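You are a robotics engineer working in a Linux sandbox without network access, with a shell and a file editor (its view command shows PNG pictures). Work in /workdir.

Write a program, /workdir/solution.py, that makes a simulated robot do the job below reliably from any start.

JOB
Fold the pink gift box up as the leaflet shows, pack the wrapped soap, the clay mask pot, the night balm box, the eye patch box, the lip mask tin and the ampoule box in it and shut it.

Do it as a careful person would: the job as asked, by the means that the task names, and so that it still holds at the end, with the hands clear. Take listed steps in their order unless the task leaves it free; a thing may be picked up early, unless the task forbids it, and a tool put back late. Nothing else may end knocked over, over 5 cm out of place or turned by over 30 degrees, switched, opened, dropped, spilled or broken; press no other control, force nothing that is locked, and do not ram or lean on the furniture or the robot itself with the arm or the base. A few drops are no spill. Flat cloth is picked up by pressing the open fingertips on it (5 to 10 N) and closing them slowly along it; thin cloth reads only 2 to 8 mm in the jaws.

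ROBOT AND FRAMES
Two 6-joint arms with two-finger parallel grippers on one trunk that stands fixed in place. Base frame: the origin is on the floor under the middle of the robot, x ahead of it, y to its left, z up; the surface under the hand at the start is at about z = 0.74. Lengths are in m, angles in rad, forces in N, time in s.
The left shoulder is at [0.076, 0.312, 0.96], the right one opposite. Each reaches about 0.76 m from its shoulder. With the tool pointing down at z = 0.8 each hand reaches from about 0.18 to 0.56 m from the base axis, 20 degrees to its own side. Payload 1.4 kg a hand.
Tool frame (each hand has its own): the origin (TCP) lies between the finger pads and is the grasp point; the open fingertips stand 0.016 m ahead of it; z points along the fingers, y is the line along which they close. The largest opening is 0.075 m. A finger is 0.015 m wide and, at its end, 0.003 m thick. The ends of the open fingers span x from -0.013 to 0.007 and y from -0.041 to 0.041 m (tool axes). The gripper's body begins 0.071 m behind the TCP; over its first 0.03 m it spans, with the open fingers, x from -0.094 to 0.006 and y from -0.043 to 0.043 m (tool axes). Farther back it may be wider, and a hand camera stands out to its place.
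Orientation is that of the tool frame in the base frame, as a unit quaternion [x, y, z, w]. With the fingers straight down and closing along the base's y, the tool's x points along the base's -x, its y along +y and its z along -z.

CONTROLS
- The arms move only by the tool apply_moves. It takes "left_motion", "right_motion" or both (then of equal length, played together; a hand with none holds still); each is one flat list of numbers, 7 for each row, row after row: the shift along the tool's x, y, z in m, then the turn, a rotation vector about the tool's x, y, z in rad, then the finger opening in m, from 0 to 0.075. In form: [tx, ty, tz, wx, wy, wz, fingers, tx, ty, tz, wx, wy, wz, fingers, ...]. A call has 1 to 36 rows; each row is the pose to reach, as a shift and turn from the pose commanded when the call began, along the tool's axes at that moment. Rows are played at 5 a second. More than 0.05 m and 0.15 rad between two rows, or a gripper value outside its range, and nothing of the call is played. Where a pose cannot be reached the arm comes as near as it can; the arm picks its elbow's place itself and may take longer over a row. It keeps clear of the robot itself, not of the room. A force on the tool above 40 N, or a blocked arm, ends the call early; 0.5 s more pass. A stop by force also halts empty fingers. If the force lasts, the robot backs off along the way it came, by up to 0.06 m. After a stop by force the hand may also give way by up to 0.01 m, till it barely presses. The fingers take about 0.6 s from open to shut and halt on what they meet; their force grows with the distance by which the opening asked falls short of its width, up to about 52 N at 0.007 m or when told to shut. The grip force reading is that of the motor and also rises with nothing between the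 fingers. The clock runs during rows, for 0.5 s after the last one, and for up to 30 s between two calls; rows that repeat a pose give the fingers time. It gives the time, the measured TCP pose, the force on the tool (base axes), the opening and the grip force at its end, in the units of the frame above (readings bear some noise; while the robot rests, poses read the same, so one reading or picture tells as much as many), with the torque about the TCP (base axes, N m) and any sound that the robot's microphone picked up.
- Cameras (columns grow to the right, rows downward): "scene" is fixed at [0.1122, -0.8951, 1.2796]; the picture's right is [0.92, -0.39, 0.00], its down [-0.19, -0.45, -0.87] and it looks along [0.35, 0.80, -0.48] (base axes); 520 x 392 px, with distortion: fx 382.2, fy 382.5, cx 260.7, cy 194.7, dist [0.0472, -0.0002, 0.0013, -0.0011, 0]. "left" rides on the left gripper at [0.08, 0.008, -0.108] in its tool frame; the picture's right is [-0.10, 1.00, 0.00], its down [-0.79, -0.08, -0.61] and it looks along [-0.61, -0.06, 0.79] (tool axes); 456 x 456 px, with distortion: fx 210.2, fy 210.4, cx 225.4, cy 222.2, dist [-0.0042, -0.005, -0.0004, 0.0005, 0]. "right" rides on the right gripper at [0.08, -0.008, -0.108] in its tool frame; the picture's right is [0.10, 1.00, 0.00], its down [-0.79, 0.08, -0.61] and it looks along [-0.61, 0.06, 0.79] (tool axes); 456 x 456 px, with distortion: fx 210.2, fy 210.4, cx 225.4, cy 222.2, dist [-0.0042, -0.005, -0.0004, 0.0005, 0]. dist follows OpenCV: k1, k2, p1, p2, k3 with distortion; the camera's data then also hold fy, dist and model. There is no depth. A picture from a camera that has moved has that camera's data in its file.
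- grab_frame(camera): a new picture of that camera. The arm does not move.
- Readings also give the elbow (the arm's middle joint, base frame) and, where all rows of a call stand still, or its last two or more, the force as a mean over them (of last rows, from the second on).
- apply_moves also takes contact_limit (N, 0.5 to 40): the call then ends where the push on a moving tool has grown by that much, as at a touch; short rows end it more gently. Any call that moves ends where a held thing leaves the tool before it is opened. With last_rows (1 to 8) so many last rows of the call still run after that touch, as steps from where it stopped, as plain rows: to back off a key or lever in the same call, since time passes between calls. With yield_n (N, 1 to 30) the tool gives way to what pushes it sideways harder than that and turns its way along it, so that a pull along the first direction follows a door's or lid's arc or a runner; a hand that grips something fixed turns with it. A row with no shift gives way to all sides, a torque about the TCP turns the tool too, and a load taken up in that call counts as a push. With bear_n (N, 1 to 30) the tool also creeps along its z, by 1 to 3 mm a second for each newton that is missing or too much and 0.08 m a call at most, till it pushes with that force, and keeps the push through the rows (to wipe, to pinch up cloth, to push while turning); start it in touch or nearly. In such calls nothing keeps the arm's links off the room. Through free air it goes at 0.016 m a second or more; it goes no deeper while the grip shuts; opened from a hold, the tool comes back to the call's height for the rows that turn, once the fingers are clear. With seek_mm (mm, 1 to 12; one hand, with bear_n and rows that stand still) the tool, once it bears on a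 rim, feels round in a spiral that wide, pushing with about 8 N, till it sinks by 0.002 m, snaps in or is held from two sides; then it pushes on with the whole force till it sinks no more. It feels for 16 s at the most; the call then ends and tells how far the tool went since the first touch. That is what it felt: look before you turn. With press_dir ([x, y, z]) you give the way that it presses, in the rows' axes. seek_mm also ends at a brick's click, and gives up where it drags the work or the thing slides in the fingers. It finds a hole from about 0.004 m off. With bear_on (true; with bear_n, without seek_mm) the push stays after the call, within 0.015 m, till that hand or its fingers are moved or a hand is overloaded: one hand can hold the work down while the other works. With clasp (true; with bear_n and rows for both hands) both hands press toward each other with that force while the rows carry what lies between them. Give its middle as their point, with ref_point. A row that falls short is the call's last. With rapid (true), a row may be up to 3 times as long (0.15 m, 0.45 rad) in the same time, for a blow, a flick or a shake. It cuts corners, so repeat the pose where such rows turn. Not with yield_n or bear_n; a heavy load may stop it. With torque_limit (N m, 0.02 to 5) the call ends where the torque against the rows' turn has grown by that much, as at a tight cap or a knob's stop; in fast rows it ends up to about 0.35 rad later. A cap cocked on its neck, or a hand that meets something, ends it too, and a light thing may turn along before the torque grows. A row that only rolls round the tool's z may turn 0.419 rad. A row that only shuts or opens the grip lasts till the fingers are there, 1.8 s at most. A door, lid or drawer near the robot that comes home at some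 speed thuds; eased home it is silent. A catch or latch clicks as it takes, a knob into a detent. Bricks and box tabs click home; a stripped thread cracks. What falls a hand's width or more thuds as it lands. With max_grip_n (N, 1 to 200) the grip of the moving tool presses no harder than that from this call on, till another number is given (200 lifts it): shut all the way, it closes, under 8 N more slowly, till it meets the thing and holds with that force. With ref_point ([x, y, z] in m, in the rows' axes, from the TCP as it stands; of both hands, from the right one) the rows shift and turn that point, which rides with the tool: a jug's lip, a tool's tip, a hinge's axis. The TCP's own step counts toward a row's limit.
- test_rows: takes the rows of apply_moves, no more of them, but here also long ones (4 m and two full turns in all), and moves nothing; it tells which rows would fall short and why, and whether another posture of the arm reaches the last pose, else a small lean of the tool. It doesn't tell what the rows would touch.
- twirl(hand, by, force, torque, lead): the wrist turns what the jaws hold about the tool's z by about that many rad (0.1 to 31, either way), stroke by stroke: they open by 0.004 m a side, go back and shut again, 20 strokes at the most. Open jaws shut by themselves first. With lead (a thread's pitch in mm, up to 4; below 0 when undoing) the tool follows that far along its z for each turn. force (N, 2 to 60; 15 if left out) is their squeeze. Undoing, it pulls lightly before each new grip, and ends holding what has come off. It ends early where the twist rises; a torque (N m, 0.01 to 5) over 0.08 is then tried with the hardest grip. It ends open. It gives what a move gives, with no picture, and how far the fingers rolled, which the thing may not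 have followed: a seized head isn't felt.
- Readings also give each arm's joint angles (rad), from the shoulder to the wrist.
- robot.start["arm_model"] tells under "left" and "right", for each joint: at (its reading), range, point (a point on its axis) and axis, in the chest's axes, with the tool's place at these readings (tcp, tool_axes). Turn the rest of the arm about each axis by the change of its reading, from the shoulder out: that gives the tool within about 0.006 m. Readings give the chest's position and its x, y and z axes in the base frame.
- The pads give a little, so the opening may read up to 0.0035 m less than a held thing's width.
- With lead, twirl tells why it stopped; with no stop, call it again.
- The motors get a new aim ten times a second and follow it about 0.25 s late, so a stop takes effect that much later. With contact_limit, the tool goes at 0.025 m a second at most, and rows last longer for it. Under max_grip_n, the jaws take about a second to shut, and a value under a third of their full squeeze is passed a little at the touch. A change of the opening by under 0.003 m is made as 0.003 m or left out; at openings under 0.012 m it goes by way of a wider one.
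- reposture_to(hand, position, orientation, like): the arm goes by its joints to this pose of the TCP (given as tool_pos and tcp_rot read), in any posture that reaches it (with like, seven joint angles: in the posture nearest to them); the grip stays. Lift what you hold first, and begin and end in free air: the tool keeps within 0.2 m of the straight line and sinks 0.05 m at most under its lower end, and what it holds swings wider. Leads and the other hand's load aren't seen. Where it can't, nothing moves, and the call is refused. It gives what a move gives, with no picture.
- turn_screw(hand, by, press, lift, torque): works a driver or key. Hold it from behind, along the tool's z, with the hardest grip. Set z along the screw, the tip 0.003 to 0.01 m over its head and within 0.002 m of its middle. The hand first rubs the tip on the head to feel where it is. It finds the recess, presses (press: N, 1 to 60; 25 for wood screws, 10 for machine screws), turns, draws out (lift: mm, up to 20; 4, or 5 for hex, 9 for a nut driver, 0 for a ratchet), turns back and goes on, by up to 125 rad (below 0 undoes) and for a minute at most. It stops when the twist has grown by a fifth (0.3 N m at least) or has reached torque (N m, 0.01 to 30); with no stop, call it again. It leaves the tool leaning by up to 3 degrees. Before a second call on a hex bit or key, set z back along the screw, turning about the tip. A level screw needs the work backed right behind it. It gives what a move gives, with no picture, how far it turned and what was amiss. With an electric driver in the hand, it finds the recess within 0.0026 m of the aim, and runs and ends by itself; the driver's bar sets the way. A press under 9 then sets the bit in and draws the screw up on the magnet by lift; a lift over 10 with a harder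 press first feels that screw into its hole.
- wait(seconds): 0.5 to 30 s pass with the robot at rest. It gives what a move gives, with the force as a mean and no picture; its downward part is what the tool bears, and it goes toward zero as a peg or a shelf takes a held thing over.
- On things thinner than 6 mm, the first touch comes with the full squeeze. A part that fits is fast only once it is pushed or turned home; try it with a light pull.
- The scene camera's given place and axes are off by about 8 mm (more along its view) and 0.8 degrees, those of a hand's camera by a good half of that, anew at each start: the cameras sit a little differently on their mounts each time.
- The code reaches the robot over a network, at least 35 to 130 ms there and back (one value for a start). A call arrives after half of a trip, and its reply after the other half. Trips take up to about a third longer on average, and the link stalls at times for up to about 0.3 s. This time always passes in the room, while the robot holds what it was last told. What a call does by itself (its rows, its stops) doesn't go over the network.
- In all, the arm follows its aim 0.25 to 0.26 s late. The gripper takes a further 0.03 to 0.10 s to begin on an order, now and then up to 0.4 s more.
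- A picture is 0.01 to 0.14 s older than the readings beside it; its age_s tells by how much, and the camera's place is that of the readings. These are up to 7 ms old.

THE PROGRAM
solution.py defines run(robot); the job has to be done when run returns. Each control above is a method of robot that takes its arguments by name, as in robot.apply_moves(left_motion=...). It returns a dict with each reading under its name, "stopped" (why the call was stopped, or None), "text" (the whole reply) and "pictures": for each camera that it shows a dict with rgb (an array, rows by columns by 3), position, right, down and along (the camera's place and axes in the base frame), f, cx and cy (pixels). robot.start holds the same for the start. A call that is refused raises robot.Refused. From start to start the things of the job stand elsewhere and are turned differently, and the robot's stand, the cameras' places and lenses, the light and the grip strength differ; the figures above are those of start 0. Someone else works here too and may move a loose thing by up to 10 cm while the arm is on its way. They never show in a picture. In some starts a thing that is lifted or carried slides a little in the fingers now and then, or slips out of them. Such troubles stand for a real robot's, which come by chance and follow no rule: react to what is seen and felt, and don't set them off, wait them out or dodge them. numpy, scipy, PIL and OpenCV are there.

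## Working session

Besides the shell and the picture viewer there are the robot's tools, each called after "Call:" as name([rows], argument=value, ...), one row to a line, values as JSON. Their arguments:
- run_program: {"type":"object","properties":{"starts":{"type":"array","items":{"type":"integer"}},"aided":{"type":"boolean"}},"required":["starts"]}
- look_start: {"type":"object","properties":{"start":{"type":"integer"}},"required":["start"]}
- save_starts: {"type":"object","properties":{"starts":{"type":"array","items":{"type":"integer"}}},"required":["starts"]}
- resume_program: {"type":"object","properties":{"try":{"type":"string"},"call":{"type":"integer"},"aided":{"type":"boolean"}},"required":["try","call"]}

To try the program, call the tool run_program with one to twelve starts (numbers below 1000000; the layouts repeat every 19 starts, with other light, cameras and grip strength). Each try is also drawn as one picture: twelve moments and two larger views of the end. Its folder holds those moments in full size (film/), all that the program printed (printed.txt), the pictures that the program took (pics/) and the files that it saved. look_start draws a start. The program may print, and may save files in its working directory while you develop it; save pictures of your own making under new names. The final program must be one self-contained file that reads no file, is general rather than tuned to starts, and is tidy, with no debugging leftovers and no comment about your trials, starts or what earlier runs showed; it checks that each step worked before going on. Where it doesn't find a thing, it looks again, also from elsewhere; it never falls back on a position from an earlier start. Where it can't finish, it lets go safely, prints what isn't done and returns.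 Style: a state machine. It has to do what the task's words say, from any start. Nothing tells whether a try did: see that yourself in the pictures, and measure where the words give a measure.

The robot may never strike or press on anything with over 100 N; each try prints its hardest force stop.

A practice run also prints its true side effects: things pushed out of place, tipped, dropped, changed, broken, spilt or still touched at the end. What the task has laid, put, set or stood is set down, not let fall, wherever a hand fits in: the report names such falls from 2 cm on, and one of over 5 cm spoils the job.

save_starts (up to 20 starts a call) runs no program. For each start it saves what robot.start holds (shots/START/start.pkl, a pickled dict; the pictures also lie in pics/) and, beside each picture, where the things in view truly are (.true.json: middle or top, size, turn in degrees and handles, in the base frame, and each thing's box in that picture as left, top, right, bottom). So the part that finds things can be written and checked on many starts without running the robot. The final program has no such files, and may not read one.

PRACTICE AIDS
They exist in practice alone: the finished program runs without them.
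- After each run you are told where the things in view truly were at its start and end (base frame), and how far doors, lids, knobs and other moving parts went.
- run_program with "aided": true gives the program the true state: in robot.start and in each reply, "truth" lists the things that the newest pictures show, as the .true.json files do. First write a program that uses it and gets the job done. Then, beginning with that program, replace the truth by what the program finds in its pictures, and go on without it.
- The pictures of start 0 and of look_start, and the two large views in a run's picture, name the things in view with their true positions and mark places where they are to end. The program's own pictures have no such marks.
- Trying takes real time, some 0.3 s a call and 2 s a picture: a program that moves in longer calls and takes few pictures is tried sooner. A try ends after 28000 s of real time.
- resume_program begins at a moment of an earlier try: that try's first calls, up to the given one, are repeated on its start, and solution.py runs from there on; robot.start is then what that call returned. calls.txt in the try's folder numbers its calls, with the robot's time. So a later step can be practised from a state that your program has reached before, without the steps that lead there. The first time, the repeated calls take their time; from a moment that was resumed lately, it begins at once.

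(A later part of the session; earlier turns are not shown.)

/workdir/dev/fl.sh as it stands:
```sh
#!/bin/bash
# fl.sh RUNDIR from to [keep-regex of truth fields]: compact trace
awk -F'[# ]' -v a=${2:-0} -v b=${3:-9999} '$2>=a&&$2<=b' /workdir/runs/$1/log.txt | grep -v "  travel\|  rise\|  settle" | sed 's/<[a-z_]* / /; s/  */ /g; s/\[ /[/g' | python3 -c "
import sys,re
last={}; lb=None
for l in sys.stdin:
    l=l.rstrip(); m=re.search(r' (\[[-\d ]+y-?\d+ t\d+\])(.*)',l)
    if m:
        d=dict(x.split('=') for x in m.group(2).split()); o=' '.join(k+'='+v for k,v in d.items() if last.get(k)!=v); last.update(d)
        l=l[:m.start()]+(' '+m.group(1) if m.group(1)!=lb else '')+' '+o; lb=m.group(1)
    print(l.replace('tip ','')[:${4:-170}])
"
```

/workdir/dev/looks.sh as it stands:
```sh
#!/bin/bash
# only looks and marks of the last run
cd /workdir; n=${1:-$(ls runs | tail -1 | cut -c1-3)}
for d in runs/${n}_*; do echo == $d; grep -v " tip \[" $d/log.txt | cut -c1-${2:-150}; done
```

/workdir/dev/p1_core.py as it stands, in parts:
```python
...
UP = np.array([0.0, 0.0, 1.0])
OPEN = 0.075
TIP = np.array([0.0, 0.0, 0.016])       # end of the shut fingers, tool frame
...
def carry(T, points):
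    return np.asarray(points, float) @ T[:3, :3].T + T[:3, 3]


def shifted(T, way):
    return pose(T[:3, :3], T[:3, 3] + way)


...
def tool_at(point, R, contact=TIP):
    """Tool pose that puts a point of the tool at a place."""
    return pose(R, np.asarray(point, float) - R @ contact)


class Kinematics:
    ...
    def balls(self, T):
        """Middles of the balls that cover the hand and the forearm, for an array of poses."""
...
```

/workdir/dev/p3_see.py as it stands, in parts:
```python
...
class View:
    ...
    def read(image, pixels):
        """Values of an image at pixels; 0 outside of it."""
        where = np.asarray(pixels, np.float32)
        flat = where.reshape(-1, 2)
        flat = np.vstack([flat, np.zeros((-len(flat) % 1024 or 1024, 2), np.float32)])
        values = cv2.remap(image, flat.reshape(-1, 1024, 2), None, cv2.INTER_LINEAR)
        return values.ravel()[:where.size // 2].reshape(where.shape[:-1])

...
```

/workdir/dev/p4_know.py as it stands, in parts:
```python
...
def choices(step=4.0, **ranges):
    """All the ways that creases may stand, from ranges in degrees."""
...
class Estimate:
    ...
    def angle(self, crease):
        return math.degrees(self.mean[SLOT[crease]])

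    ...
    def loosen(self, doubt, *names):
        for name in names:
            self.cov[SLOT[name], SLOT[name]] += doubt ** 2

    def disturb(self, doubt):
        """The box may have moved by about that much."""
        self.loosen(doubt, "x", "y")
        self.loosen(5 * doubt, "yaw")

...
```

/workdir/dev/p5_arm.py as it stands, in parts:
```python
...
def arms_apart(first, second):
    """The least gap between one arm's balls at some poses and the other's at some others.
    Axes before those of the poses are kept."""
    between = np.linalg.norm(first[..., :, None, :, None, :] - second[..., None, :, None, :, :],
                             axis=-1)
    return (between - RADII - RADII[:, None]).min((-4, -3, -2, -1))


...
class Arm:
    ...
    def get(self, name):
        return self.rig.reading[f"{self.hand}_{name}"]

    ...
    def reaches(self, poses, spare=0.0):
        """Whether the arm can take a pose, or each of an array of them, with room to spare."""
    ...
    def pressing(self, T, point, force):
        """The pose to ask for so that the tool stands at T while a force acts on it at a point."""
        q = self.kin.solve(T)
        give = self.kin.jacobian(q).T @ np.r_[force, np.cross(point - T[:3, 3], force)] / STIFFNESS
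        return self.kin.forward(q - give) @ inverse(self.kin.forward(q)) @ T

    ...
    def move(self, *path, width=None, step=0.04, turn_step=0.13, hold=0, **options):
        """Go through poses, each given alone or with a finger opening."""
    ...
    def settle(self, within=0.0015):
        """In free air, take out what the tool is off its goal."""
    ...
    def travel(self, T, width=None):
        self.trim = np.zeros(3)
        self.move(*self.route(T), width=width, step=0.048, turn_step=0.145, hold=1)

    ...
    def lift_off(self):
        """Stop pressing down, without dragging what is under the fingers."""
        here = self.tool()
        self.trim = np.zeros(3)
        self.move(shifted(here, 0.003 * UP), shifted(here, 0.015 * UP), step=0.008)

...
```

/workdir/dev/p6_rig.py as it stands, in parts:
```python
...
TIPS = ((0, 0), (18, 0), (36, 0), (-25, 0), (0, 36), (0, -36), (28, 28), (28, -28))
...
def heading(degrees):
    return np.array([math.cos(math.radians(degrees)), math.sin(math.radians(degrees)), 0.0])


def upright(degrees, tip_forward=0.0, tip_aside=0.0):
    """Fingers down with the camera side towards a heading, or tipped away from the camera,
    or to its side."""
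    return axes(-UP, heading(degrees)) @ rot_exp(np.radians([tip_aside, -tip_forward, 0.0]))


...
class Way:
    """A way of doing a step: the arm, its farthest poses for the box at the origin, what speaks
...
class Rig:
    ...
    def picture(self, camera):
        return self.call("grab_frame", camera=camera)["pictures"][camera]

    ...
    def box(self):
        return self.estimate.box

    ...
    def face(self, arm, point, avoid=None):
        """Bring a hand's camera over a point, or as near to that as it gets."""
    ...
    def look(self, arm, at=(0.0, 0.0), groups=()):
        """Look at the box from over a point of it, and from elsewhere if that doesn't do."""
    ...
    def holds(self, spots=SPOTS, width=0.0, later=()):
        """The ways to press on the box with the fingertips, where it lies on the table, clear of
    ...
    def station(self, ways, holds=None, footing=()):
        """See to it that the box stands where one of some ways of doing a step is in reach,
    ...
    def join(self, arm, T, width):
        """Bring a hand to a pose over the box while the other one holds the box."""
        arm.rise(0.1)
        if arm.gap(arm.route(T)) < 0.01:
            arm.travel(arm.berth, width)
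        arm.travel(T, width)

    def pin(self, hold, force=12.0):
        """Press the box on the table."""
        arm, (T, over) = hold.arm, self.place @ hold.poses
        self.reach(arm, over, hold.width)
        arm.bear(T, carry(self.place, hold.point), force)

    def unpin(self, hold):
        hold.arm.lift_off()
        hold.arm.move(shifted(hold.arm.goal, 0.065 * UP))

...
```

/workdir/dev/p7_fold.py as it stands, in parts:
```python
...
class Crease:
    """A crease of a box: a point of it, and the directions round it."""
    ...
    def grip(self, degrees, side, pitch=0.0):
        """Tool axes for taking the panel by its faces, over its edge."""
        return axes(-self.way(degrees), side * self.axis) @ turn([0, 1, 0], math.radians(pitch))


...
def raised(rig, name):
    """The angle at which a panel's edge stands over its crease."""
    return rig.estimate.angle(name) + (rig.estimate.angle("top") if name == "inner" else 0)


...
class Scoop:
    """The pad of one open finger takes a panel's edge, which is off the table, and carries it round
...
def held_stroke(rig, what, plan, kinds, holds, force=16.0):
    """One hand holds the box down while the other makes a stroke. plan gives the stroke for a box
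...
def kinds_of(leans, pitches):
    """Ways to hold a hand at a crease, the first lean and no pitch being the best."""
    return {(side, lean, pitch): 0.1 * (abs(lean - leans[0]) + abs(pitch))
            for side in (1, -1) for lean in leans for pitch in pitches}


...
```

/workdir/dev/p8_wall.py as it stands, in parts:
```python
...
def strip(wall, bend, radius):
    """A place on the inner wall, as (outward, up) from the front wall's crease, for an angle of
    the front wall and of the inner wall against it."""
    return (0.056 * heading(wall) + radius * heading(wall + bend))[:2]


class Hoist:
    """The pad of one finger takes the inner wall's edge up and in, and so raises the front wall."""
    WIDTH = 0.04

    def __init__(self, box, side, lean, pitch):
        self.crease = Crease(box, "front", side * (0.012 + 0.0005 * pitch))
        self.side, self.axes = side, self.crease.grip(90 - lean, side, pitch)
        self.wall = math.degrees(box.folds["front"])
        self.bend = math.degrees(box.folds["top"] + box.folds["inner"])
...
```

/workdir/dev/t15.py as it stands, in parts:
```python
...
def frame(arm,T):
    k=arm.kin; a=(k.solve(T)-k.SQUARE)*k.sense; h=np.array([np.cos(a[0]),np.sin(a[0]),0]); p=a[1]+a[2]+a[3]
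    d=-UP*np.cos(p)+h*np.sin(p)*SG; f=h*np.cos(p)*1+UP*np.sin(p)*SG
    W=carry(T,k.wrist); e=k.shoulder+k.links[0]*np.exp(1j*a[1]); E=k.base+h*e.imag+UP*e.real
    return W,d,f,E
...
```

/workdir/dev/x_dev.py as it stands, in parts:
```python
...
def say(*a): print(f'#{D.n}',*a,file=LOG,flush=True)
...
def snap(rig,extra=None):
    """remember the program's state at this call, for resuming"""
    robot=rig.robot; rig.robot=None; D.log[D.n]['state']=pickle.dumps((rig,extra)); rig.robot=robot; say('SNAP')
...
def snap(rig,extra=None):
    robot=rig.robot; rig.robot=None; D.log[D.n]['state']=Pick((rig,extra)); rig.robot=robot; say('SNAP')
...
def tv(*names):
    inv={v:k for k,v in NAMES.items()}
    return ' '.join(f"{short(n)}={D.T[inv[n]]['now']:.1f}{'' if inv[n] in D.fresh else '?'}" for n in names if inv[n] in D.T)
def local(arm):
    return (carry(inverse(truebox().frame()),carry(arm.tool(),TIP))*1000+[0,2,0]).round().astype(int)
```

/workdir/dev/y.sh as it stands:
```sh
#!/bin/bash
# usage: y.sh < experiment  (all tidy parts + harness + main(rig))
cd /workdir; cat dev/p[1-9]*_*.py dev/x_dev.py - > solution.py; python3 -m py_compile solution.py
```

```bash
cd /workdir; dev/looks.sh 046 190
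```

```text
== runs/046_start5
#323 LOOK good True 0.47 at 0.404 -0.208 -2 err [-1.3  1.1 -0.3] near 90/90? far 88/80 front 36/41 inner 38/26 nfe 79/79 ffe 80/79? nbe 78/79 fbe 78/78 1.3s
#323 SNAP
#331 (-1, 45, -12)
#333 S [ -5 159  46] w 35 g 0 [ 0. -1.  2.] front=41.3 top=1.4 inner=26.2 near=81.5 far=79.6? nfe=78.8 ffe=79.0?
#334 S [ -4 109  69] w 35 g 0 [-5.  3.  1.] front=68.7 top=2.1 inner=28.1 near=81.5? far=79.6? nfe=84.9 ffe=84.2
#335 S [-5 66 63] w 35 g 0 [-4.  6.  2.] front=94.7 top=8.5 inner=41.9 near=81.5? far=79.6? nfe=116.2 ffe=112.4
#336 S [-5 63 59] w 39 g 0 [-4.  4.  4.] front=95.1 top=10.7 inner=48.9 near=81.5? far=79.6? nfe=118.1 ffe=114.1
#337 S [-4 57 59] w 39 g 0 [-6.  5.  4.] front=100.4 top=9.4 inner=45.4 near=81.5? far=79.6? nfe=125.3 ffe=124.6
#338 S [-3 54 57] w 36 g 1 [-3.  3.  4.] front=104.0 top=9.2 inner=47.1 near=81.5? far=79.6? nfe=133.5 ffe=132.3
#339 S [-3 51 56] w 33 g 1 [-5.  4.  4.] front=107.7 top=9.2 inner=46.9 near=81.5? far=79.6? nfe=138.3 ffe=137.7
#340 S [-3 51 54] w 30 g 1 [-4.  6.  6.] front=109.2 top=10.0 inner=49.0 near=81.5? far=79.6? nfe=143.7 ffe=143.7
#341 S [-3 50 54] w 28 g 2 [-4.  7. 10.] front=110.0 top=9.3 inner=50.2 near=81.5? far=79.6? nfe=146.6 ffe=146.3
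#342 S [-1 46 49] w 24 g 1 [-5.  4.  6.] front=120.2 top=8.2 inner=46.7 near=81.5? far=79.6? nfe=155.6 ffe=155.0
#343 S [ 0 46 47] w 20 g 2 [-4.  4.  6.] front=123.0 top=9.5 inner=46.7 near=81.5? far=79.6? nfe=157.9 ffe=157.4
#344 S [ 1 44 45] w 15 g 2 [ 3. -6.  7.] front=129.3 top=8.7 inner=43.2 near=81.5? far=79.6? nfe=155.9 ffe=155.6
#345 S [ 1 46 44] w 11 g 2 [-5.  3.  7.] front=131.4 top=5.3 inner=31.2 near=81.5? far=79.6? nfe=155.3 ffe=155.1
#346 S [-4 66 28] w 5 g 1 [ 7. -6.  0.] front=128.1 top=1.2 inner=26.5 near=81.5? far=79.6? nfe=149.2 ffe=148.9
#347 S [-10  83  16] w 0 g 31 [ 4. -3. -4.] front=73.6 top=1.0 inner=25.9 near=81.5? far=79.6? nfe=90.9 ffe=90.9
#348 S [-9 82 17] w 0 g 31 [ 3. -2. -3.] front=80.1 top=1.0 inner=25.9 near=81.5? far=79.6? nfe=90.9 ffe=90.8
#348 SNAP
#349 S [-9 81 17] w 0 g 30 [-2.  3.  1.] front=83.8 top=1.0 inner=25.9 near=81.5? far=79.6? nfe=90.9 ffe=90.8
#350 S [-8 80 15] w 0 g 31 [-3.  3.  3.] front=87.0 top=1.0 inner=25.9 near=81.5? far=79.6? nfe=90.9 ffe=90.8
#351 S [-8 79 11] w 0 g 31 [-5.  5.  3.] front=87.5 top=1.0 inner=25.9 near=81.5? far=79.6? nfe=90.9 ffe=90.8
#352 S [-8 79 16] w 30 g 0 [-4.  8.  6.] front=114.1 top=0.7 inner=25.5 near=81.5? far=79.6? nfe=146.4 ffe=144.1
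#353 S [-2 75 75] w 30 g 0 [ 0.  0. -2.] front=92.3 top=0.7 inner=25.5 near=81.5? far=79.6? nfe=96.1 ffe=96.8
#358 SNAP
```

```bash
cd /workdir
python3 - <<'E'
s=open('dev/p8_wall.py').read()
a=s.index('class Hoist:')
s=s[:a]+'''class Lift:
    """The fingers pinch the standing inner wall and draw the front wall up by it."""

    def __init__(self, box, side, lean, pitch):
        self.crease = Crease(box, "front", side * (0.012 + 0.0005 * pitch))
        self.side, self.lean, self.pitch = side, lean, pitch
        self.wall = math.degrees(box.folds["front"])
        self.bend = math.degrees(box.folds["top"] + box.folds["inner"])

    def pose(self, wall, slant):
        out, up = strip(wall, slant - wall, 0.036)
        return tool_at(self.crease.point + out * self.crease.out + up * UP,
                       self.crease.grip(slant, self.side, self.pitch))

    def approach(self):
        T = self.pose(self.wall, min(self.wall + self.bend, 90 + self.lean))
        return [shifted(T, 0.06 * UP), T]

    def path(self):
        return list(map(self.pose, np.linspace(self.wall, 66, 10),
                        np.linspace(min(self.wall + self.bend, 90 + self.lean), 90 + self.lean, 10)))

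    def retreat(self):
        end = self.pose(38, 90 + self.lean)
        return [end, shifted(end, -0.045 * end[:3, 2])]

    def poses(self):
        return self.approach() + self.path()[::-5] + self.retreat()[1:]

    def stroke(self, arm):
        over, down = self.approach()
        arm.rig.join(arm, over, 0.04)
        arm.move(down, step=0.02, hold=1)
        arm.settle(0.003)
        arm.move(width=0, hold=2, max_grip_n=20)
        arm.move(*self.path(), hold=4)
        low, away = self.retreat()
        arm.move(low, step=0.012)
        arm.move(width=0.04, hold=1, max_grip_n=200)
        arm.move(away)


class Tuck:
    """The open hand leans over the front wall. The outer finger raises the wall and backs it,
    while the inner one folds the inner wall down over the ears."""

    def __init__(self, box, side, lean, pitch):
        self.crease = Crease(box, "front", side * (0.012 + 0.0005 * pitch))
        self.side, self.lean, self.pitch = side, lean, pitch
        self.first = math.degrees(box.folds["front"])

    def pose(self, outer, lean, width):
        """With the outer fingertip at a place, as (outward, up) from the crease."""
        point = self.crease.point + outer[0] * self.crease.out + outer[1] * UP
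        return tool_at(point, self.crease.grip(90 - lean, self.side, self.pitch),
                       [0.0015, -self.side * width / 2, TIP[2]]), width

    def approach(self):
        out, up = strip(self.first, 0, 0)
        return [self.pose((out + 0.016, max(up - 0.018, 0.011) + z), self.lean, OPEN)
                for z in (0.09, 0.0)]

    def raising(self, off):
        return [self.pose(0.043 * heading(wall) + [off, 0, 0], self.lean, OPEN)
                for wall in np.linspace(self.first, 90, 7)]

    def tucking(self, bend, off):
        inner = strip(90, bend, 0.032)
        outer = np.array([0.0, np.interp(bend, [60, 90, 120, 150], [0.043, 0.036, 0.03, 0.024])])
        lean = math.degrees(math.atan2(inner[1] - outer[1], outer[0] - inner[0]))
        return self.pose(outer + [off, 0], np.clip(lean, 0, self.lean),
                         float(np.linalg.norm(inner - outer)))

    def poses(self):
        return [T for T, _ in self.approach() + self.raising(0)[::6]
                + [self.tucking(bend, 0) for bend in (110, 165)]] + [
                    shifted(self.tucking(165, 0)[0], 0.06 * UP)]
'''
open('dev/p8_wall.py','w').write(s)
E
cat > /tmp/e.py <<'E'
RESUME=('042_start5',307)
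def main(rig,extra):
    def show(arm): say('S',local(arm),f"w {arm.get('gripper_width')*1000:.0f}/{arm.width*1000:.0f} g {arm.get('grip_force'):.0f}",np.round(arm.get('force')),tv('front','top','inner','near','far','near front ear','far front ear'))
    pins=lambda: rig.holds([('floor',-0.055)])
    if extra!=2:
        arm=held_stroke(rig,'inner',lambda box,side,lean,pitch:Scoop(Crease(box,'inner',side*(0.012+0.0005*pitch)),raised(rig,'inner'),168,side,lean,pitch),kinds_of((15,7),(0,12,-12,24,-24)),pins())
        rig.estimate.disturb(0.01); rig.estimate.loosen(0.1,'top')
        rig.look(arm,(0,0.08),[choices(4,inner=(10,110))])
        snap(rig,1)
        arm=held_stroke(rig,'inner',Lift,kinds_of((25,15),(0,12,-12,24,-24)),pins())
        rig.estimate.disturb(0.01); rig.estimate.loosen(0.1,'top','near','far')
        rig.look(arm,(0,0.08),[choices(6,front=(0,60),inner=(50,100))])
        if rig.estimate.angle('front')<20: return
    way,hold=rig.station([Way(arm,Tuck(rig.model,*k).poses(),c,kind=k) for k,c in kinds_of((45,),(0,12,-12,24,-24)).items() for arm in rig.arms.values()],pins(),[[0,0,0]])
    if extra!=2: snap(rig,2)
    rig.pin(hold,16); arm=way.arm; S=Tuck(rig.box,*way.kind); say(way.kind)
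    R=S.approach(); rig.join(arm,*R[0]); arm.move(R[1],step=0.02,hold=1); arm.settle(0.002); show(arm)
    arm.move(*S.raising(0.005),hold=1); show(arm)
    for off in (0.005,0.003,0.001,-0.001):
        for b in (85,100,115,130,145,160,180):
            arm.move(S.tucking(b,off),step=0.008,max_grip_n=20); show(arm)
            if arm.get('gripper_width')>arm.width+0.009: break
        else: break
        arm.move(S.tucking(90,off),S.tucking(70,off),step=0.008); show(arm)
    else: return
    arm.move(width=0,hold=3,max_grip_n=40); show(arm)
    snap(rig,3)
    for k in range(3):
        arm.move(shifted(arm.goal,-0.004*UP),hold=1); show(arm)
    arm.move(width=arm.get('gripper_width')+0.03,hold=2,max_grip_n=200); show(arm)
    arm.move(shifted(arm.goal,0.06*UP)); show(arm)
    rig.unpin(hold)
    rig.face(rig.right,carry(rig.box.frame(),[0,0.05,0])); rig.picture('right'); snap(rig,1)
E
dev/y.sh < /tmp/e.py
```

```text
(no output)
```

Call:
resume_program(try="042_start5", call=307, aided=true)

```text
start 5: the program ran to its end; ended at 623 s after 95 calls; force stops 0; side effects: none; picture: runs/047_start5/film.png
truly, at the start (base frame, m): pink gift box middle [0.446, -0.199, 0.741], turned 176.0 degrees; wrapped soap middle [0.505, 0.244, 0.755], turned -86.0 degrees; pink gift box inside top [0.446, -0.2, 0.742], turned 176.0 degrees; clay mask pot middle [0.52, 0.155, 0.755], turned -69.0 degrees; night balm box middle [0.599, 0.169, 0.755], turned -87.0 degrees; eye patch box middle [0.426, 0.231, 0.754], turned -77.0 degrees; lip mask tin middle [0.441, 0.142, 0.753], turned -90.0 degrees; ampoule box middle [0.584, 0.257, 0.753], turned -78.0 degrees; pink gift box right front ear middle [0.332, -0.089, 0.741], turned to -0.0 degrees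 (shut 90.0, open 0.0); pink gift box right side middle [0.324, -0.19, 0.741], turned to 0.0 degrees (shut 90.0, open 0.0); goods tray middle [0.512, 0.2, 0.747], turned -81.0 degrees; pink gift box inner wall middle [0.458, -0.042, 0.741], turned to -0.0 degrees (shut 90.0, open 0.0); pink gift box wall top middle [0.456, -0.07, 0.741], turned to -0.0 degrees (shut 90.0, open 0.0); pink gift box front wall middle [0.453, -0.099, 0.741], turned to -0.0 degrees (shut 90.0, open 0.0); pink gift box right back ear middle [0.317, -0.29, 0.741], turned to 0.0 degrees (shut 90.0, open 0.0); pink gift box back wall middle [0.438, -0.299, 0.741], turned to -0.0 degrees (shut 90.0, open 0.0)
truly, at the end (base frame, m): pink gift box middle [0.38, -0.155, 0.741], turned 180.0 degrees; wrapped soap middle [0.505, 0.244, 0.755], turned -86.0 degrees; pink gift box inside top [0.38, -0.157, 0.742], turned 180.0 degrees; clay mask pot middle [0.52, 0.155, 0.755], turned -69.0 degrees; night balm box middle [0.599, 0.169, 0.755], turned -87.0 degrees; eye patch box middle [0.426, 0.231, 0.754], turned -77.0 degrees; lip mask tin middle [0.441, 0.142, 0.753], turned -90.0 degrees; ampoule box middle [0.584, 0.257, 0.753], turned -78.0 degrees; pink gift box inner wall middle [0.38, -0.072, 0.794], turned to 83.4 degrees (shut 90.0, open 0.0); pink gift box right side middle [0.283, -0.155, 0.767], turned to 88.1 degrees (shut 90.0, open 0.0); pink gift box right front ear middle [0.312, -0.081, 0.768], turned to 86.4 degrees (shut 90.0, open 0.0); pink gift box wall top middle [0.38, -0.048, 0.784], turned to 27.1 degrees (shut 90.0, open 0.0); pink gift box right back ear middle [0.31, -0.233, 0.768], turned to 78.8 degrees (shut 90.0, open 0.0); pink gift box front wall middle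 [0.38, -0.065, 0.762], turned to 51.6 degrees (shut 90.0, open 0.0); pink gift box left front ear middle [0.449, -0.081, 0.769], turned to 84.5 degrees (shut 90.0, open 0.0); pink gift box left side middle [0.478, -0.156, 0.767], turned to 85.5 degrees (shut 90.0, open 0.0)
truly, parts that move: pink gift box right front ear turns from 90 (shut) to 0 (open) degrees: -0 at the start, -0 to 90.9 on the way, 86.4 at the end; pink gift box right side turns from 90 (shut) to 0 (open) degrees: 0 at the start, 0 to 89.7 on the way, 88.1 at the end; pink gift box inner wall turns from 90 (shut) to 0 (open) degrees: -0 at the start, -0 to 156 on the way, 83.4 at the end; pink gift box wall top turns from 90 (shut) to 0 (open) degrees: -0 at the start, -0 to 52.7 on the way, 27.1 at the end; pink gift box front wall turns from 90 (shut) to 0 (open) degrees: -0 at the start, -0 to 90.6 on the way, 51.6 at the end; pink gift box right back ear turns from 90 (shut) to 0 (open) degrees: 0 at the start, 0 to 78.9 on the way, 78.8 at the end; pink gift box back wall turns from 90 (shut) to 0 (open) degrees: -0 at the start, -0 to -0 on the way, 0 at the end; pink gift box left front ear turns from 90 (shut) to 0 (open) degrees: 77.9 at the start, 77.9 to 92.3 on the way, 84.5 at the end
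```

```bash
cd /workdir; dev/looks.sh 047 190
```

```text
== runs/047_start5
#327 LOOK BAD True 0.48 at 0.403 -0.207 -2 err [-2.1  2.3  0. ] near 89/80 far 88/77 top 0/9? inner 99/88 nfe 78/79 ffe 80/79? nbe 77/79 fbe 78/78 0.7s
#327 SNAP
#343 LOOK good True 0.47 at 0.382 -0.158 -0 err [ 2.9 -1.  -0.4] near 81/80 far 78/77 top 8/9 inner 89/87 nfe 79/78 ffe 80/78 nbe 79/79 fbe 78/78? 0.2s
#362 LOOK good True 0.46 at 0.376 -0.156 -0 err [-3.4  0.5 -0.3] near 81/79 far 82/77? front 29/31 top 7/6 inner 65/66 nfe 79/79 ffe 79/79? nbe 78/79 fbe 78/78 1.2s
#362 SNAP
#369 (-1, 45, 0)
#371 S [-13 114  39] w 75/75 g 0 [-1.  0.  3.] front=31.1 top=5.6 inner=66.2 near=79.1? far=77.2? nfe=78.7 ffe=79.0
#372 S [-13  57  71] w 75/75 g 0 [-4.  6.  3.] front=81.6 top=5.6 inner=66.2 near=79.1? far=77.2? nfe=87.6 ffe=87.4
#373 S [-11  59  55] w 52/39 g 1 [-4.  2.  3.] front=86.7 top=6.6 inner=74.7 near=79.1? far=77.2? nfe=89.8 ffe=92.3
#374 S [-13  67  51] w 40/40 g 1 [ 4. -2. -2.] front=84.4 top=8.0 inner=85.3 near=79.1? far=77.2? nfe=88.6 ffe=88.6
#375 S [-13  62  52] w 36/39 g 0 [-6.  4.  2.] front=90.3 top=8.0 inner=82.5 near=79.1? far=77.2? nfe=90.6 ffe=90.6
#376 S [-13  61  49] w 36/36 g 0 [-4.  6.  5.] front=90.6 top=8.4 inner=87.8 near=79.1? far=77.2? nfe=90.9 ffe=90.9
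#377 S [-13  62  46] w 32/31 g 4 [-4.  7.  8.] front=90.5 top=7.7 inner=97.3 near=79.1? far=77.2? nfe=90.5 ffe=90.5
#378 S [-13  65  43] w 27/26 g 10 [ 0.  4. 14.] front=89.9 top=9.3 inner=107.1 near=79.1? far=77.2? nfe=89.6 ffe=89.6
#379 S [-13  67  41] w 22/19 g 14 [ 2.  6. 18.] front=89.9 top=13.1 inner=112.2 near=79.1? far=77.2? nfe=89.6 ffe=89.6
#380 S [-13  69  39] w 18/11 g 15 [ 4.  2. 16.] front=89.8 top=19.7 inner=116.2 near=79.1? far=77.2? nfe=89.6 ffe=89.6
#381 S [-13  70  38] w 15/0 g 18 [-2.  4. 15.] front=89.7 top=29.6 inner=119.0 near=79.1? far=77.2? nfe=89.6 ffe=89.6
#382 S [-19  70  47] w 40/40 g 0 [ 4. -3. -4.] front=77.8 top=14.2 inner=93.1 near=79.1? far=77.2? nfe=88.4 ffe=88.4
#383 S [-16  61  50] w 39/39 g 0 [-6.  6.  2.] front=90.0 top=13.1 inner=83.4 near=79.1? far=77.2? nfe=89.6 ffe=89.7
#384 S [-16  64  44] w 26/36 g 1 [-6.  8.  3.] front=90.5 top=17.0 inner=101.8 near=79.1? far=77.2? nfe=90.4 ffe=90.5
#385 S [-16  62  41] w 31/31 g 0 [-5.  6.  2.] front=90.4 top=15.1 inner=103.0 near=79.1? far=77.2? nfe=90.2 ffe=90.4
#386 S [-16  65  36] w 25/26 g 1 [-6.  6.  3.] front=90.5 top=18.2 inner=117.4 near=79.1? far=77.2? nfe=90.4 ffe=90.6
#387 S [-16  67  34] w 19/19 g 3 [-4.  7.  7.] front=90.0 top=23.1 inner=124.2 near=79.1? far=77.2? nfe=89.7 ffe=89.7
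#388 S [-15  70  32] w 13/11 g 12 [-5.  6.  8.] front=90.4 top=31.6 inner=128.9 near=79.1? far=77.2? nfe=89.9 ffe=89.9
#389 S [-15  74  31] w 5/0 g 40 [-4.  5.  7.] front=90.6 top=50.2 inner=128.7 near=79.1? far=77.2? nfe=90.0 ffe=90.0
#390 S [-15  75  31] w 5/0 g 40 [-4.  6.  7.] front=90.5 top=52.0 inner=127.4 near=79.1? far=77.2? nfe=89.9 ffe=89.9
#390 SNAP
#391 S [-15  75  30] w 5/0 g 40 [ 3. -2. 12.] front=90.5 top=52.5 inner=126.9 near=79.1? far=77.2? nfe=90.0 ffe=90.0
#392 S [-15  75  29] w 5/0 g 40 [ 4. -3. 17.] front=90.5 top=52.6 inner=126.8 near=79.1? far=77.2? nfe=90.0 ffe=90.0
#393 S [-16  75  28] w 5/0 g 40 [ 4. -2. 22.] front=90.5 top=52.7 inner=126.7 near=79.1? far=77.2? nfe=90.0 ffe=90.0
#394 S [-15  73  32] w 35/35 g 0 [ 2. -3.  1.] front=88.7 top=34.7 inner=113.3 near=79.1? far=77.2? nfe=89.5 ffe=89.5
#395 S [-13  74  75] w 35/35 g 0 [-1.  2.  1.] front=51.6 top=27.1 inner=83.4 near=79.1? far=77.2? nfe=86.4 ffe=84.5
#402 SNAP
```

```bash
cd /workdir
cat > /tmp/e.py <<'E'
RESUME=('047_start5',390)
def main(rig,extra):
    def show(arm): say('S',local(arm),f"w {arm.get('gripper_width')*1000:.1f}/{arm.width*1000:.0f} g {arm.get('grip_force'):.0f}",np.round(arm.get('force')),tv('front','top','inner','near','far','near front ear','far front ear'))
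    arm=rig.left; C=Crease(rig.box,'front',-0.012); side=-1
    def P(lean,zo,w,push=0):
        T=tool_at(C.point+0.0*C.out+zo*UP,C.grip(90-lean,side,0),[0.0015,-side*w/2,TIP[2]])
        return T
    # single hand: pad flat on the inner wall, roll about the outer fingertip while pushing
    for F,G,lean0 in ((20,20,35),(28,28,45)):
        arm.move(width=0.02,hold=1,max_grip_n=200)
        arm.move((P(15,0.026,0.03),0.03),(P(lean0,0.014,0.045),0.045),step=0.01,hold=1); show(arm)
        w=0.028 if lean0==35 else 0.034
        arm.move((P(lean0,0.014,w),0.0),step=0.004,hold=4,max_grip_n=G); show(arm)
        for lean in np.linspace(lean0,0,6):
            w=arm.get('gripper_width'); T=P(lean,0.014,w); pt=carry(T,[0,side*w/2,0]); 
            arm.move(arm.pressing(T,pt,-F*T[:3,2]),hold=3); show(arm)
        arm.move(P(0,0.02,0.006),hold=2); show(arm)
E
dev/y.sh < /tmp/e.py
```

```text
(no output)
```

Call:
resume_program(try="047_start5", call=390, aided=true)

```text
start 5: the program ran to its end; ended at 638 s after 20 calls; force stops 0; side effects: gift box is still touched; gift box front is still touched; gift box inner is still touched; picture: runs/048_start5/film.png
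truly, at the start (base frame, m): pink gift box middle [0.446, -0.199, 0.741], turned 176.0 degrees; wrapped soap middle [0.505, 0.244, 0.755], turned -86.0 degrees; pink gift box inside top [0.446, -0.2, 0.742], turned 176.0 degrees; clay mask pot middle [0.52, 0.155, 0.755], turned -69.0 degrees; night balm box middle [0.599, 0.169, 0.755], turned -87.0 degrees; eye patch box middle [0.426, 0.231, 0.754], turned -77.0 degrees; lip mask tin middle [0.441, 0.142, 0.753], turned -90.0 degrees; ampoule box middle [0.584, 0.257, 0.753], turned -78.0 degrees; pink gift box right front ear middle [0.332, -0.089, 0.741], turned to -0.0 degrees (shut 90.0, open 0.0); pink gift box right side middle [0.324, -0.19, 0.741], turned to 0.0 degrees (shut 90.0, open 0.0); goods tray middle [0.512, 0.2, 0.747], turned -81.0 degrees; pink gift box inner wall middle [0.458, -0.042, 0.741], turned to -0.0 degrees (shut 90.0, open 0.0); pink gift box wall top middle [0.456, -0.07, 0.741], turned to -0.0 degrees (shut 90.0, open 0.0); pink gift box front wall middle [0.453, -0.099, 0.741], turned to -0.0 degrees (shut 90.0, open 0.0); pink gift box right back ear middle [0.317, -0.29, 0.741], turned to 0.0 degrees (shut 90.0, open 0.0); pink gift box back wall middle [0.438, -0.299, 0.741], turned to -0.0 degrees (shut 90.0, open 0.0)
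truly, at the end (base frame, m): pink gift box middle [0.38, -0.156, 0.743], turned 180.0 degrees; wrapped soap middle [0.505, 0.244, 0.755], turned -86.0 degrees; pink gift box inside top [0.38, -0.157, 0.744], turned 180.0 degrees; eye patch box middle [0.426, 0.231, 0.754], turned -77.0 degrees; lip mask tin middle [0.441, 0.142, 0.753], turned -90.0 degrees; pink gift box front wall middle [0.38, -0.083, 0.772], turned to 90.5 degrees (shut 90.0, open 0.0); pink gift box inner wall middle [0.38, -0.087, 0.774], turned to 125.4 degrees (shut 90.0, open 0.0); pink gift box wall top middle [0.38, -0.086, 0.799], turned to 54.1 degrees (shut 90.0, open 0.0); pink gift box back wall middle [0.379, -0.257, 0.741], turned to 1.7 degrees (shut 90.0, open 0.0); pink gift box right front ear middle [0.313, -0.085, 0.771], turned to 90.0 degrees (shut 90.0, open 0.0); pink gift box right back ear middle [0.311, -0.234, 0.767], turned to 78.8 degrees (shut 90.0, open 0.0); pink gift box left front ear middle [0.447, -0.085, 0.771], turned to 90.0 degrees (shut 90.0, open 0.0); pink gift box left back ear middle [0.448, -0.235, 0.767], turned to 78.2 degrees (shut 90.0, open 0.0); pink gift box right side middle [0.283, -0.157, 0.769], turned to 89.7 degrees (shut 90.0, open 0.0); pink gift box left side middle [0.476, -0.157, 0.769], turned to 89.6 degrees (shut 90.0, open 0.0); pink gift box lid middle [0.379, -0.354, 0.741], turned to -0.0 degrees (shut 90.0, open 0.0)
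truly, parts that move: pink gift box right front ear turns from 90 (shut) to 0 (open) degrees: -0 at the start, -0 to 90.9 on the way, 90 at the end; pink gift box right side turns from 90 (shut) to 0 (open) degrees: 0 at the start, 0 to 89.7 on the way, 89.7 at the end; pink gift box inner wall turns from 90 (shut) to 0 (open) degrees: -0 at the start, -0 to 156 on the way, 125.4 at the end; pink gift box wall top turns from 90 (shut) to 0 (open) degrees: -0 at the start, -0 to 54.5 on the way, 54.1 at the end; pink gift box front wall turns from 90 (shut) to 0 (open) degrees: -0 at the start, -0 to 90.6 on the way, 90.5 at the end; pink gift box right back ear turns from 90 (shut) to 0 (open) degrees: 0 at the start, 0 to 78.9 on the way, 78.8 at the end; pink gift box back wall turns from 90 (shut) to 0 (open) degrees: -0 at the start, -0 to 4.3 on the way, 1.7 at the end; pink gift box left front ear turns from 90 (shut) to 0 (open) degrees: 77.9 at the start, 77.9 to 92.3 on the way, 90 at the end
```

```bash
cd /workdir; dev/looks.sh 048 190
```

```text
== runs/048_start5
#392 S [-18  60  23] w 45.1/45 g 0 [ 4. -4. -2.] front=86.2 top=30.7 inner=99.3 near=79.1? far=77.2? nfe=89.3 ffe=89.3
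#393 S [-17  66  19] w 28.6/0 g 18 [ 4. -4.  0.] front=88.8 top=34.3 inner=117.7 near=79.1? far=77.2? nfe=89.5 ffe=89.5
#394 S [-20  65  15] w 28.3/0 g 16 [ 4.  4. 14.] front=88.8 top=34.7 inner=117.7 near=79.1? far=77.2? nfe=89.5 ffe=89.5
#395 S [-19  67  11] w 23.2/0 g 19 [-6.  6. 14.] front=89.4 top=38.0 inner=121.7 near=79.1? far=77.2? nfe=89.6 ffe=89.6
#396 S [-18  69   9] w 18.5/0 g 18 [-2.  4. 12.] front=89.9 top=39.6 inner=125.8 near=79.1? far=77.2? nfe=89.6 ffe=89.6
#397 S [-17  72   6] w 13.2/0 g 18 [ 5. -4. 14.] front=90.4 top=43.9 inner=128.1 near=79.1? far=77.2? nfe=89.9 ffe=89.9
#398 S [-17  74   2] w 9.5/0 g 20 [-5.  6.  8.] front=90.5 top=49.0 inner=126.6 near=79.1? far=77.2? nfe=90.0 ffe=90.0
#399 S [-18  74   3] w 9.8/0 g 20 [-5.  5. 11.] front=90.5 top=48.6 inner=126.4 near=79.1? far=77.2? nfe=90.0 ffe=90.0
#400 S [-15  75  17] w 6.2/0 g 22 [ 0. -3. -5.] front=90.5 top=52.8 inner=126.6 near=79.1? far=77.2? nfe=90.0 ffe=90.0
#402 S [-16  64  26] w 45.1/45 g 0 [ 6. -2. -3.] front=84.5 top=31.0 inner=97.0 near=79.1? far=77.2? nfe=89.3 ffe=89.3
#403 S [-16  67  23] w 33.6/0 g 24 [ 2. -3.  1.] front=87.8 top=22.9 inner=120.0 near=79.1? far=77.2? nfe=89.5 ffe=89.5
#404 S [-19  64  19] w 33.0/0 g 25 [-0. 13. 19.] front=87.8 top=26.2 inner=118.0 near=79.1? far=77.2? nfe=89.5 ffe=89.5
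#405 S [-19  66  15] w 27.4/0 g 24 [ 4.  7. 21.] front=88.5 top=39.7 inner=113.1 near=79.1? far=77.2? nfe=89.5 ffe=89.5
#406 S [-19  68  11] w 21.6/0 g 25 [ 1.  5. 22.] front=89.3 top=41.4 inner=119.5 near=79.1? far=77.2? nfe=89.6 ffe=89.6
#407 S [-19  71   7] w 15.7/0 g 26 [ 5. -1. 22.] front=90.0 top=43.2 inner=125.4 near=79.1? far=77.2? nfe=89.6 ffe=89.6
#408 S [-16  76   4] w 8.7/0 g 24 [ 0. -0. 21.] front=90.4 top=50.8 inner=126.5 near=79.1? far=77.2? nfe=89.9 ffe=89.9
#409 S [-16  78   2] w 5.6/0 g 24 [ 0. -1. 22.] front=90.5 top=54.5 inner=125.0 near=79.1? far=77.2? nfe=90.0 ffe=90.0
#410 S [-15  75  13] w 5.6/0 g 24 [ 9. -9. -1.] front=90.5 top=54.1 inner=125.4 near=79.1? far=77.2? nfe=90.0 ffe=90.0
```

```bash
cd /workdir; cat > /tmp/e.py <<'E'
RESUME=('047_start5',390)
def main(rig,extra):
    def show(arm): say('S',local(arm),f"w {rig.left.get('gripper_width')*1000:.1f} g {rig.left.get('grip_force'):.0f}",np.round(arm.get('force')),np.round(rig.left.get('force')),tv('front','top','inner','near','far','near front ear','far front ear'))
    L,R=rig.left,rig.right; side=-1
    best=None
    for ul,pitch in itertools.product((-0.06,-0.03,0.03,0.06),(0,25,-25,40,-40)):
        C=Crease(rig.box,'front',ul); TL=tool_at(C.point-0.0024*C.out+0.024*UP,C.grip(90,side,pitch))
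        if not L.reaches(TL,0.005): continue
        PS=[];K=[]
        for u in (-0.075,-0.05,0.05,0.075):
            if abs(u-ul)<0.06: continue
            for d,t in itertools.product(range(0,360,15),TIPS):
                PS.append(tool_at(carry(rig.box.frame(),[u,0.0715,0.056]),upright(d,*t))); K.append((u,d,t))
        PS=np.array(PS); g=arms_apart(L.kin.balls([TL]),R.kin.balls(PS[:,None]))
        sc=np.where(R.reaches(PS,0.005),np.minimum(g,0.03)-0.0004*np.array([math.hypot(*k[2]) for k in K])-0.0002*abs(pitch),-9); k=np.argmax(sc)
        if best is None or sc[k]>best[0]: best=(sc[k],g[k],ul,pitch,K[k],TL,PS[k])
    say(best[:5]); TL,TR=best[5:]
    L.move(width=0.014,hold=1,max_grip_n=200); L.move(TL,step=0.015,hold=1); L.settle(0.002); L.move(width=0,hold=3,max_grip_n=10); show(L)
    R.lift_off(); R.move(shifted(R.goal,0.09*UP)); R.travel(shifted(TR,0.03*UP),0.0); R.move(shifted(TR,0.008*UP),hold=1); R.settle(); show(R)
    snap(rig,1)
    pt=carry(TR,TIP)
    for F in (5,10,15,20,25,30,35):
        R.move(R.pressing(TR,pt,F*UP),step=0.005,hold=2); show(R)
    L.move(width=0.012,hold=2,max_grip_n=200); show(R)
    L.move(width=0.0,hold=3,max_grip_n=10); show(R)
    R.lift_off(); show(R)
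    L.move(width=0.04,hold=2,max_grip_n=200); show(L)
    L.move(shifted(L.goal,0.06*UP)); show(L)
    snap(rig,1)
E
dev/y.sh < /tmp/e.py
```

```text
(no output)
```

Call:
resume_program(try="047_start5", call=390, aided=true)

```text
start 5: the program ran to its end; ended at 620 s after 8 calls; force stops 0; side effects: gift box front is still touched; gift box inner is still touched; picture: runs/049_start5/film.png
truly, at the start (base frame, m): pink gift box middle [0.446, -0.199, 0.741], turned 176.0 degrees; wrapped soap middle [0.505, 0.244, 0.755], turned -86.0 degrees; pink gift box inside top [0.446, -0.2, 0.742], turned 176.0 degrees; clay mask pot middle [0.52, 0.155, 0.755], turned -69.0 degrees; night balm box middle [0.599, 0.169, 0.755], turned -87.0 degrees; eye patch box middle [0.426, 0.231, 0.754], turned -77.0 degrees; lip mask tin middle [0.441, 0.142, 0.753], turned -90.0 degrees; ampoule box middle [0.584, 0.257, 0.753], turned -78.0 degrees; pink gift box right front ear middle [0.332, -0.089, 0.741], turned to -0.0 degrees (shut 90.0, open 0.0); pink gift box right side middle [0.324, -0.19, 0.741], turned to 0.0 degrees (shut 90.0, open 0.0); goods tray middle [0.512, 0.2, 0.747], turned -81.0 degrees; pink gift box inner wall middle [0.458, -0.042, 0.741], turned to -0.0 degrees (shut 90.0, open 0.0); pink gift box wall top middle [0.456, -0.07, 0.741], turned to -0.0 degrees (shut 90.0, open 0.0); pink gift box front wall middle [0.453, -0.099, 0.741], turned to -0.0 degrees (shut 90.0, open 0.0); pink gift box right back ear middle [0.317, -0.29, 0.741], turned to 0.0 degrees (shut 90.0, open 0.0); pink gift box back wall middle [0.438, -0.299, 0.741], turned to -0.0 degrees (shut 90.0, open 0.0)
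truly, at the end (base frame, m): pink gift box middle [0.381, -0.156, 0.743], turned 180.0 degrees; pink gift box inside top [0.381, -0.157, 0.744], turned 180.0 degrees; clay mask pot middle [0.52, 0.155, 0.755], turned -69.0 degrees; night balm box middle [0.599, 0.169, 0.755], turned -87.0 degrees; lip mask tin middle [0.441, 0.142, 0.753], turned -90.0 degrees; ampoule box middle [0.584, 0.257, 0.753], turned -78.0 degrees; pink gift box right front ear middle [0.314, -0.083, 0.769], turned to 90.0 degrees (shut 90.0, open 0.0); pink gift box inner wall middle [0.382, -0.086, 0.772], turned to 125.7 degrees (shut 90.0, open 0.0); pink gift box front wall middle [0.382, -0.081, 0.769], turned to 90.5 degrees (shut 90.0, open 0.0); pink gift box wall top middle [0.382, -0.084, 0.797], turned to 53.7 degrees (shut 90.0, open 0.0); pink gift box right side middle [0.285, -0.155, 0.768], turned to 88.2 degrees (shut 90.0, open 0.0); pink gift box right back ear middle [0.311, -0.233, 0.768], turned to 78.8 degrees (shut 90.0, open 0.0); pink gift box left back ear middle [0.45, -0.234, 0.769], turned to 78.2 degrees (shut 90.0, open 0.0); pink gift box left side middle [0.478, -0.157, 0.769], turned to 88.2 degrees (shut 90.0, open 0.0); pink gift box back wall middle [0.381, -0.256, 0.742], turned to 0.4 degrees (shut 90.0, open 0.0); pink gift box lid middle [0.38, -0.353, 0.742], turned to 0.0 degrees (shut 90.0, open 0.0)
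truly, parts that move: pink gift box right front ear turns from 90 (shut) to 0 (open) degrees: -0 at the start, -0 to 90 on the way, 90 at the end; pink gift box right side turns from 90 (shut) to 0 (open) degrees: 0 at the start, 0 to 88.2 on the way, 88.2 at the end; pink gift box inner wall turns from 90 (shut) to 0 (open) degrees: -0 at the start, -0 to 127.4 on the way, 125.7 at the end; pink gift box wall top turns from 90 (shut) to 0 (open) degrees: -0 at the start, -0 to 53.7 on the way, 53.7 at the end; pink gift box front wall turns from 90 (shut) to 0 (open) degrees: -0 at the start, -0 to 90.5 on the way, 90.5 at the end; pink gift box right back ear turns from 90 (shut) to 0 (open) degrees: 0 at the start, 0 to 78.8 on the way, 78.8 at the end; pink gift box back wall turns from 90 (shut) to 0 (open) degrees: -0 at the start, -0 to 0.4 on the way, 0.4 at the end; pink gift box left front ear turns from 90 (shut) to 0 (open) degrees: 89.9 at the start, 89.6 to 90 on the way, 90 at the end
```

```bash
cd /workdir; dev/looks.sh 049 190
```

```text
== runs/049_start5
#390 (np.float64(0.024999999999999998), np.float64(0.037731737297259406), -0.06, -25, (0.05, 105, (0, 0)))
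#395 S [-65  76  25] w 5.9 g 13 [-3.  4. -4.] [-3.  4. -4.] front=90.5 top=53.2 inner=126.2 near=88.2 far=88.2 nfe=90.0 ffe=89.6?
#398 SHORT an: row 13 (row 13: the arm would meet the other arm; short by 0.006 m and 0.105 rad)
#398 TROUBLE the right hand was stopped: out of reach
```

```bash
cd /workdir; sed -i 's/R.travel(shifted(TR,0.03\*UP),0.0);/say(R.gap(R.route(shifted(TR,0.04*UP))),R.kin.solve(TR),R.joints()); rig.join(R,shifted(TR,0.04*UP),0.0);/' /tmp/e.py; dev/y.sh < /tmp/e.py; dev/fl.sh 049_start5 390 400
```

```text
#390 (np.float64(0.024999999999999998), np.float64(0.037731737297259406), -0.06, -25, (0.05, 105, (0, 0)))
#391 _run_code l [365 -85 32] err [0 -4 7] w 14.3 g 1 F [-1 -1 1] [380 -155 0 y0 t0] near=88 front=90 top=40 inner=123 nfe=90 ffe=90 nbe=79 fbe=78
#392 _run_code l [312 -85 22] err [-4 -1 -3] w 14.3 g 1 F [2 -6 0] far=88 inner=127
#395 _run_code l [315 -81 25] err [0 3 0] w 5.9 g 13 F [-3 4 -4] top=53 inner=126
#395 S [-65 76 25] w 5.9 g 13 [-3. 4. -4.] [-3. 4. -4.] front=90.5 top=53.2 inner=126.2 near=88.2 far=88.2 nfe=90.0 ffe=89.6?
#396 lift_off r [374 -211 14] err [1 2 -3] w 0.0 g 36 F [2 0 -2] [381 -156 1 y0 t0] top=54
#397 _run_code r [380 -211 104] err [7 3 -2] w 0.0 g 36 F [0 1 -2] 
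#398 SHORT an: row 13 (row 13: the arm would meet the other arm; short by 0.006 m and 0.105 rad)
#398 TROUBLE the right hand was stopped: out of reach
```

Call:
resume_program(try="047_start5", call=390, aided=true)

```text
start 5: the program ran to its end; ended at 625 s after 9 calls; force stops 0; side effects: gift box front is still touched; gift box inner is still touched; picture: runs/050_start5/film.png
truly, at the start (base frame, m): pink gift box middle [0.446, -0.199, 0.741], turned 176.0 degrees; wrapped soap middle [0.505, 0.244, 0.755], turned -86.0 degrees; pink gift box inside top [0.446, -0.2, 0.742], turned 176.0 degrees; clay mask pot middle [0.52, 0.155, 0.755], turned -69.0 degrees; night balm box middle [0.599, 0.169, 0.755], turned -87.0 degrees; eye patch box middle [0.426, 0.231, 0.754], turned -77.0 degrees; lip mask tin middle [0.441, 0.142, 0.753], turned -90.0 degrees; ampoule box middle [0.584, 0.257, 0.753], turned -78.0 degrees; pink gift box right front ear middle [0.332, -0.089, 0.741], turned to -0.0 degrees (shut 90.0, open 0.0); pink gift box right side middle [0.324, -0.19, 0.741], turned to 0.0 degrees (shut 90.0, open 0.0); goods tray middle [0.512, 0.2, 0.747], turned -81.0 degrees; pink gift box inner wall middle [0.458, -0.042, 0.741], turned to -0.0 degrees (shut 90.0, open 0.0); pink gift box wall top middle [0.456, -0.07, 0.741], turned to -0.0 degrees (shut 90.0, open 0.0); pink gift box front wall middle [0.453, -0.099, 0.741], turned to -0.0 degrees (shut 90.0, open 0.0); pink gift box right back ear middle [0.317, -0.29, 0.741], turned to 0.0 degrees (shut 90.0, open 0.0); pink gift box back wall middle [0.438, -0.299, 0.741], turned to -0.0 degrees (shut 90.0, open 0.0)
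truly, at the end (base frame, m): pink gift box middle [0.382, -0.156, 0.743], turned 180.0 degrees; pink gift box inside top [0.382, -0.157, 0.744], turned 180.0 degrees; clay mask pot middle [0.52, 0.155, 0.755], turned -69.0 degrees; night balm box middle [0.599, 0.169, 0.755], turned -87.0 degrees; lip mask tin middle [0.441, 0.142, 0.753], turned -90.0 degrees; ampoule box middle [0.584, 0.257, 0.753], turned -78.0 degrees; pink gift box right front ear middle [0.315, -0.083, 0.77], turned to 90.0 degrees (shut 90.0, open 0.0); pink gift box inner wall middle [0.382, -0.086, 0.773], turned to 125.6 degrees (shut 90.0, open 0.0); pink gift box front wall middle [0.382, -0.082, 0.77], turned to 90.5 degrees (shut 90.0, open 0.0); pink gift box wall top middle [0.382, -0.084, 0.797], turned to 53.8 degrees (shut 90.0, open 0.0); pink gift box right side middle [0.285, -0.155, 0.769], turned to 88.3 degrees (shut 90.0, open 0.0); pink gift box right back ear middle [0.312, -0.233, 0.769], turned to 78.8 degrees (shut 90.0, open 0.0); pink gift box left back ear middle [0.451, -0.234, 0.77], turned to 78.2 degrees (shut 90.0, open 0.0); pink gift box back wall middle [0.382, -0.256, 0.743], turned to 0.3 degrees (shut 90.0, open 0.0); pink gift box left side middle [0.479, -0.156, 0.77], turned to 88.2 degrees (shut 90.0, open 0.0); pink gift box lid middle [0.381, -0.353, 0.742], turned to 0.0 degrees (shut 90.0, open 0.0)
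truly, parts that move: pink gift box right front ear turns from 90 (shut) to 0 (open) degrees: -0 at the start, -0 to 90 on the way, 90 at the end; pink gift box right side turns from 90 (shut) to 0 (open) degrees: 0 at the start, 0 to 88.3 on the way, 88.3 at the end; pink gift box inner wall turns from 90 (shut) to 0 (open) degrees: -0 at the start, -0 to 127.4 on the way, 125.6 at the end; pink gift box wall top turns from 90 (shut) to 0 (open) degrees: -0 at the start, -0 to 53.8 on the way, 53.8 at the end; pink gift box front wall turns from 90 (shut) to 0 (open) degrees: -0 at the start, -0 to 90.5 on the way, 90.5 at the end; pink gift box right back ear turns from 90 (shut) to 0 (open) degrees: 0 at the start, 0 to 78.8 on the way, 78.8 at the end; pink gift box back wall turns from 90 (shut) to 0 (open) degrees: -0 at the start, -0 to 0.5 on the way, 0.3 at the end; pink gift box left front ear turns from 90 (shut) to 0 (open) degrees: 89.9 at the start, 89.6 to 90 on the way, 90 at the end
```

```bash
cd /workdir; dev/looks.sh 050 190
```

```text
== runs/050_start5
#390 (np.float64(0.024999999999999998), np.float64(0.037731737297259406), -0.06, -25, (0.05, 105, (0, 0)))
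#395 S [-64  76  25] w 5.9 g 13 [-3.  3. -5.] [-3.  3. -5.] front=90.5 top=53.2 inner=126.2 near=88.2 far=88.2 nfe=90.0 ffe=89.6?
#397 -0.06877063741362308 [0.429 0.691 1.576 0.875 1.571 1.738] [ 0.054  0.225  2.122  0.646  0.927 -1.197]
#399 SHORT an: row 13 (row 13: the arm would meet the other arm; short by 0.018 m and 0.07 rad)
#399 TROUBLE the right hand was stopped: out of reach
```

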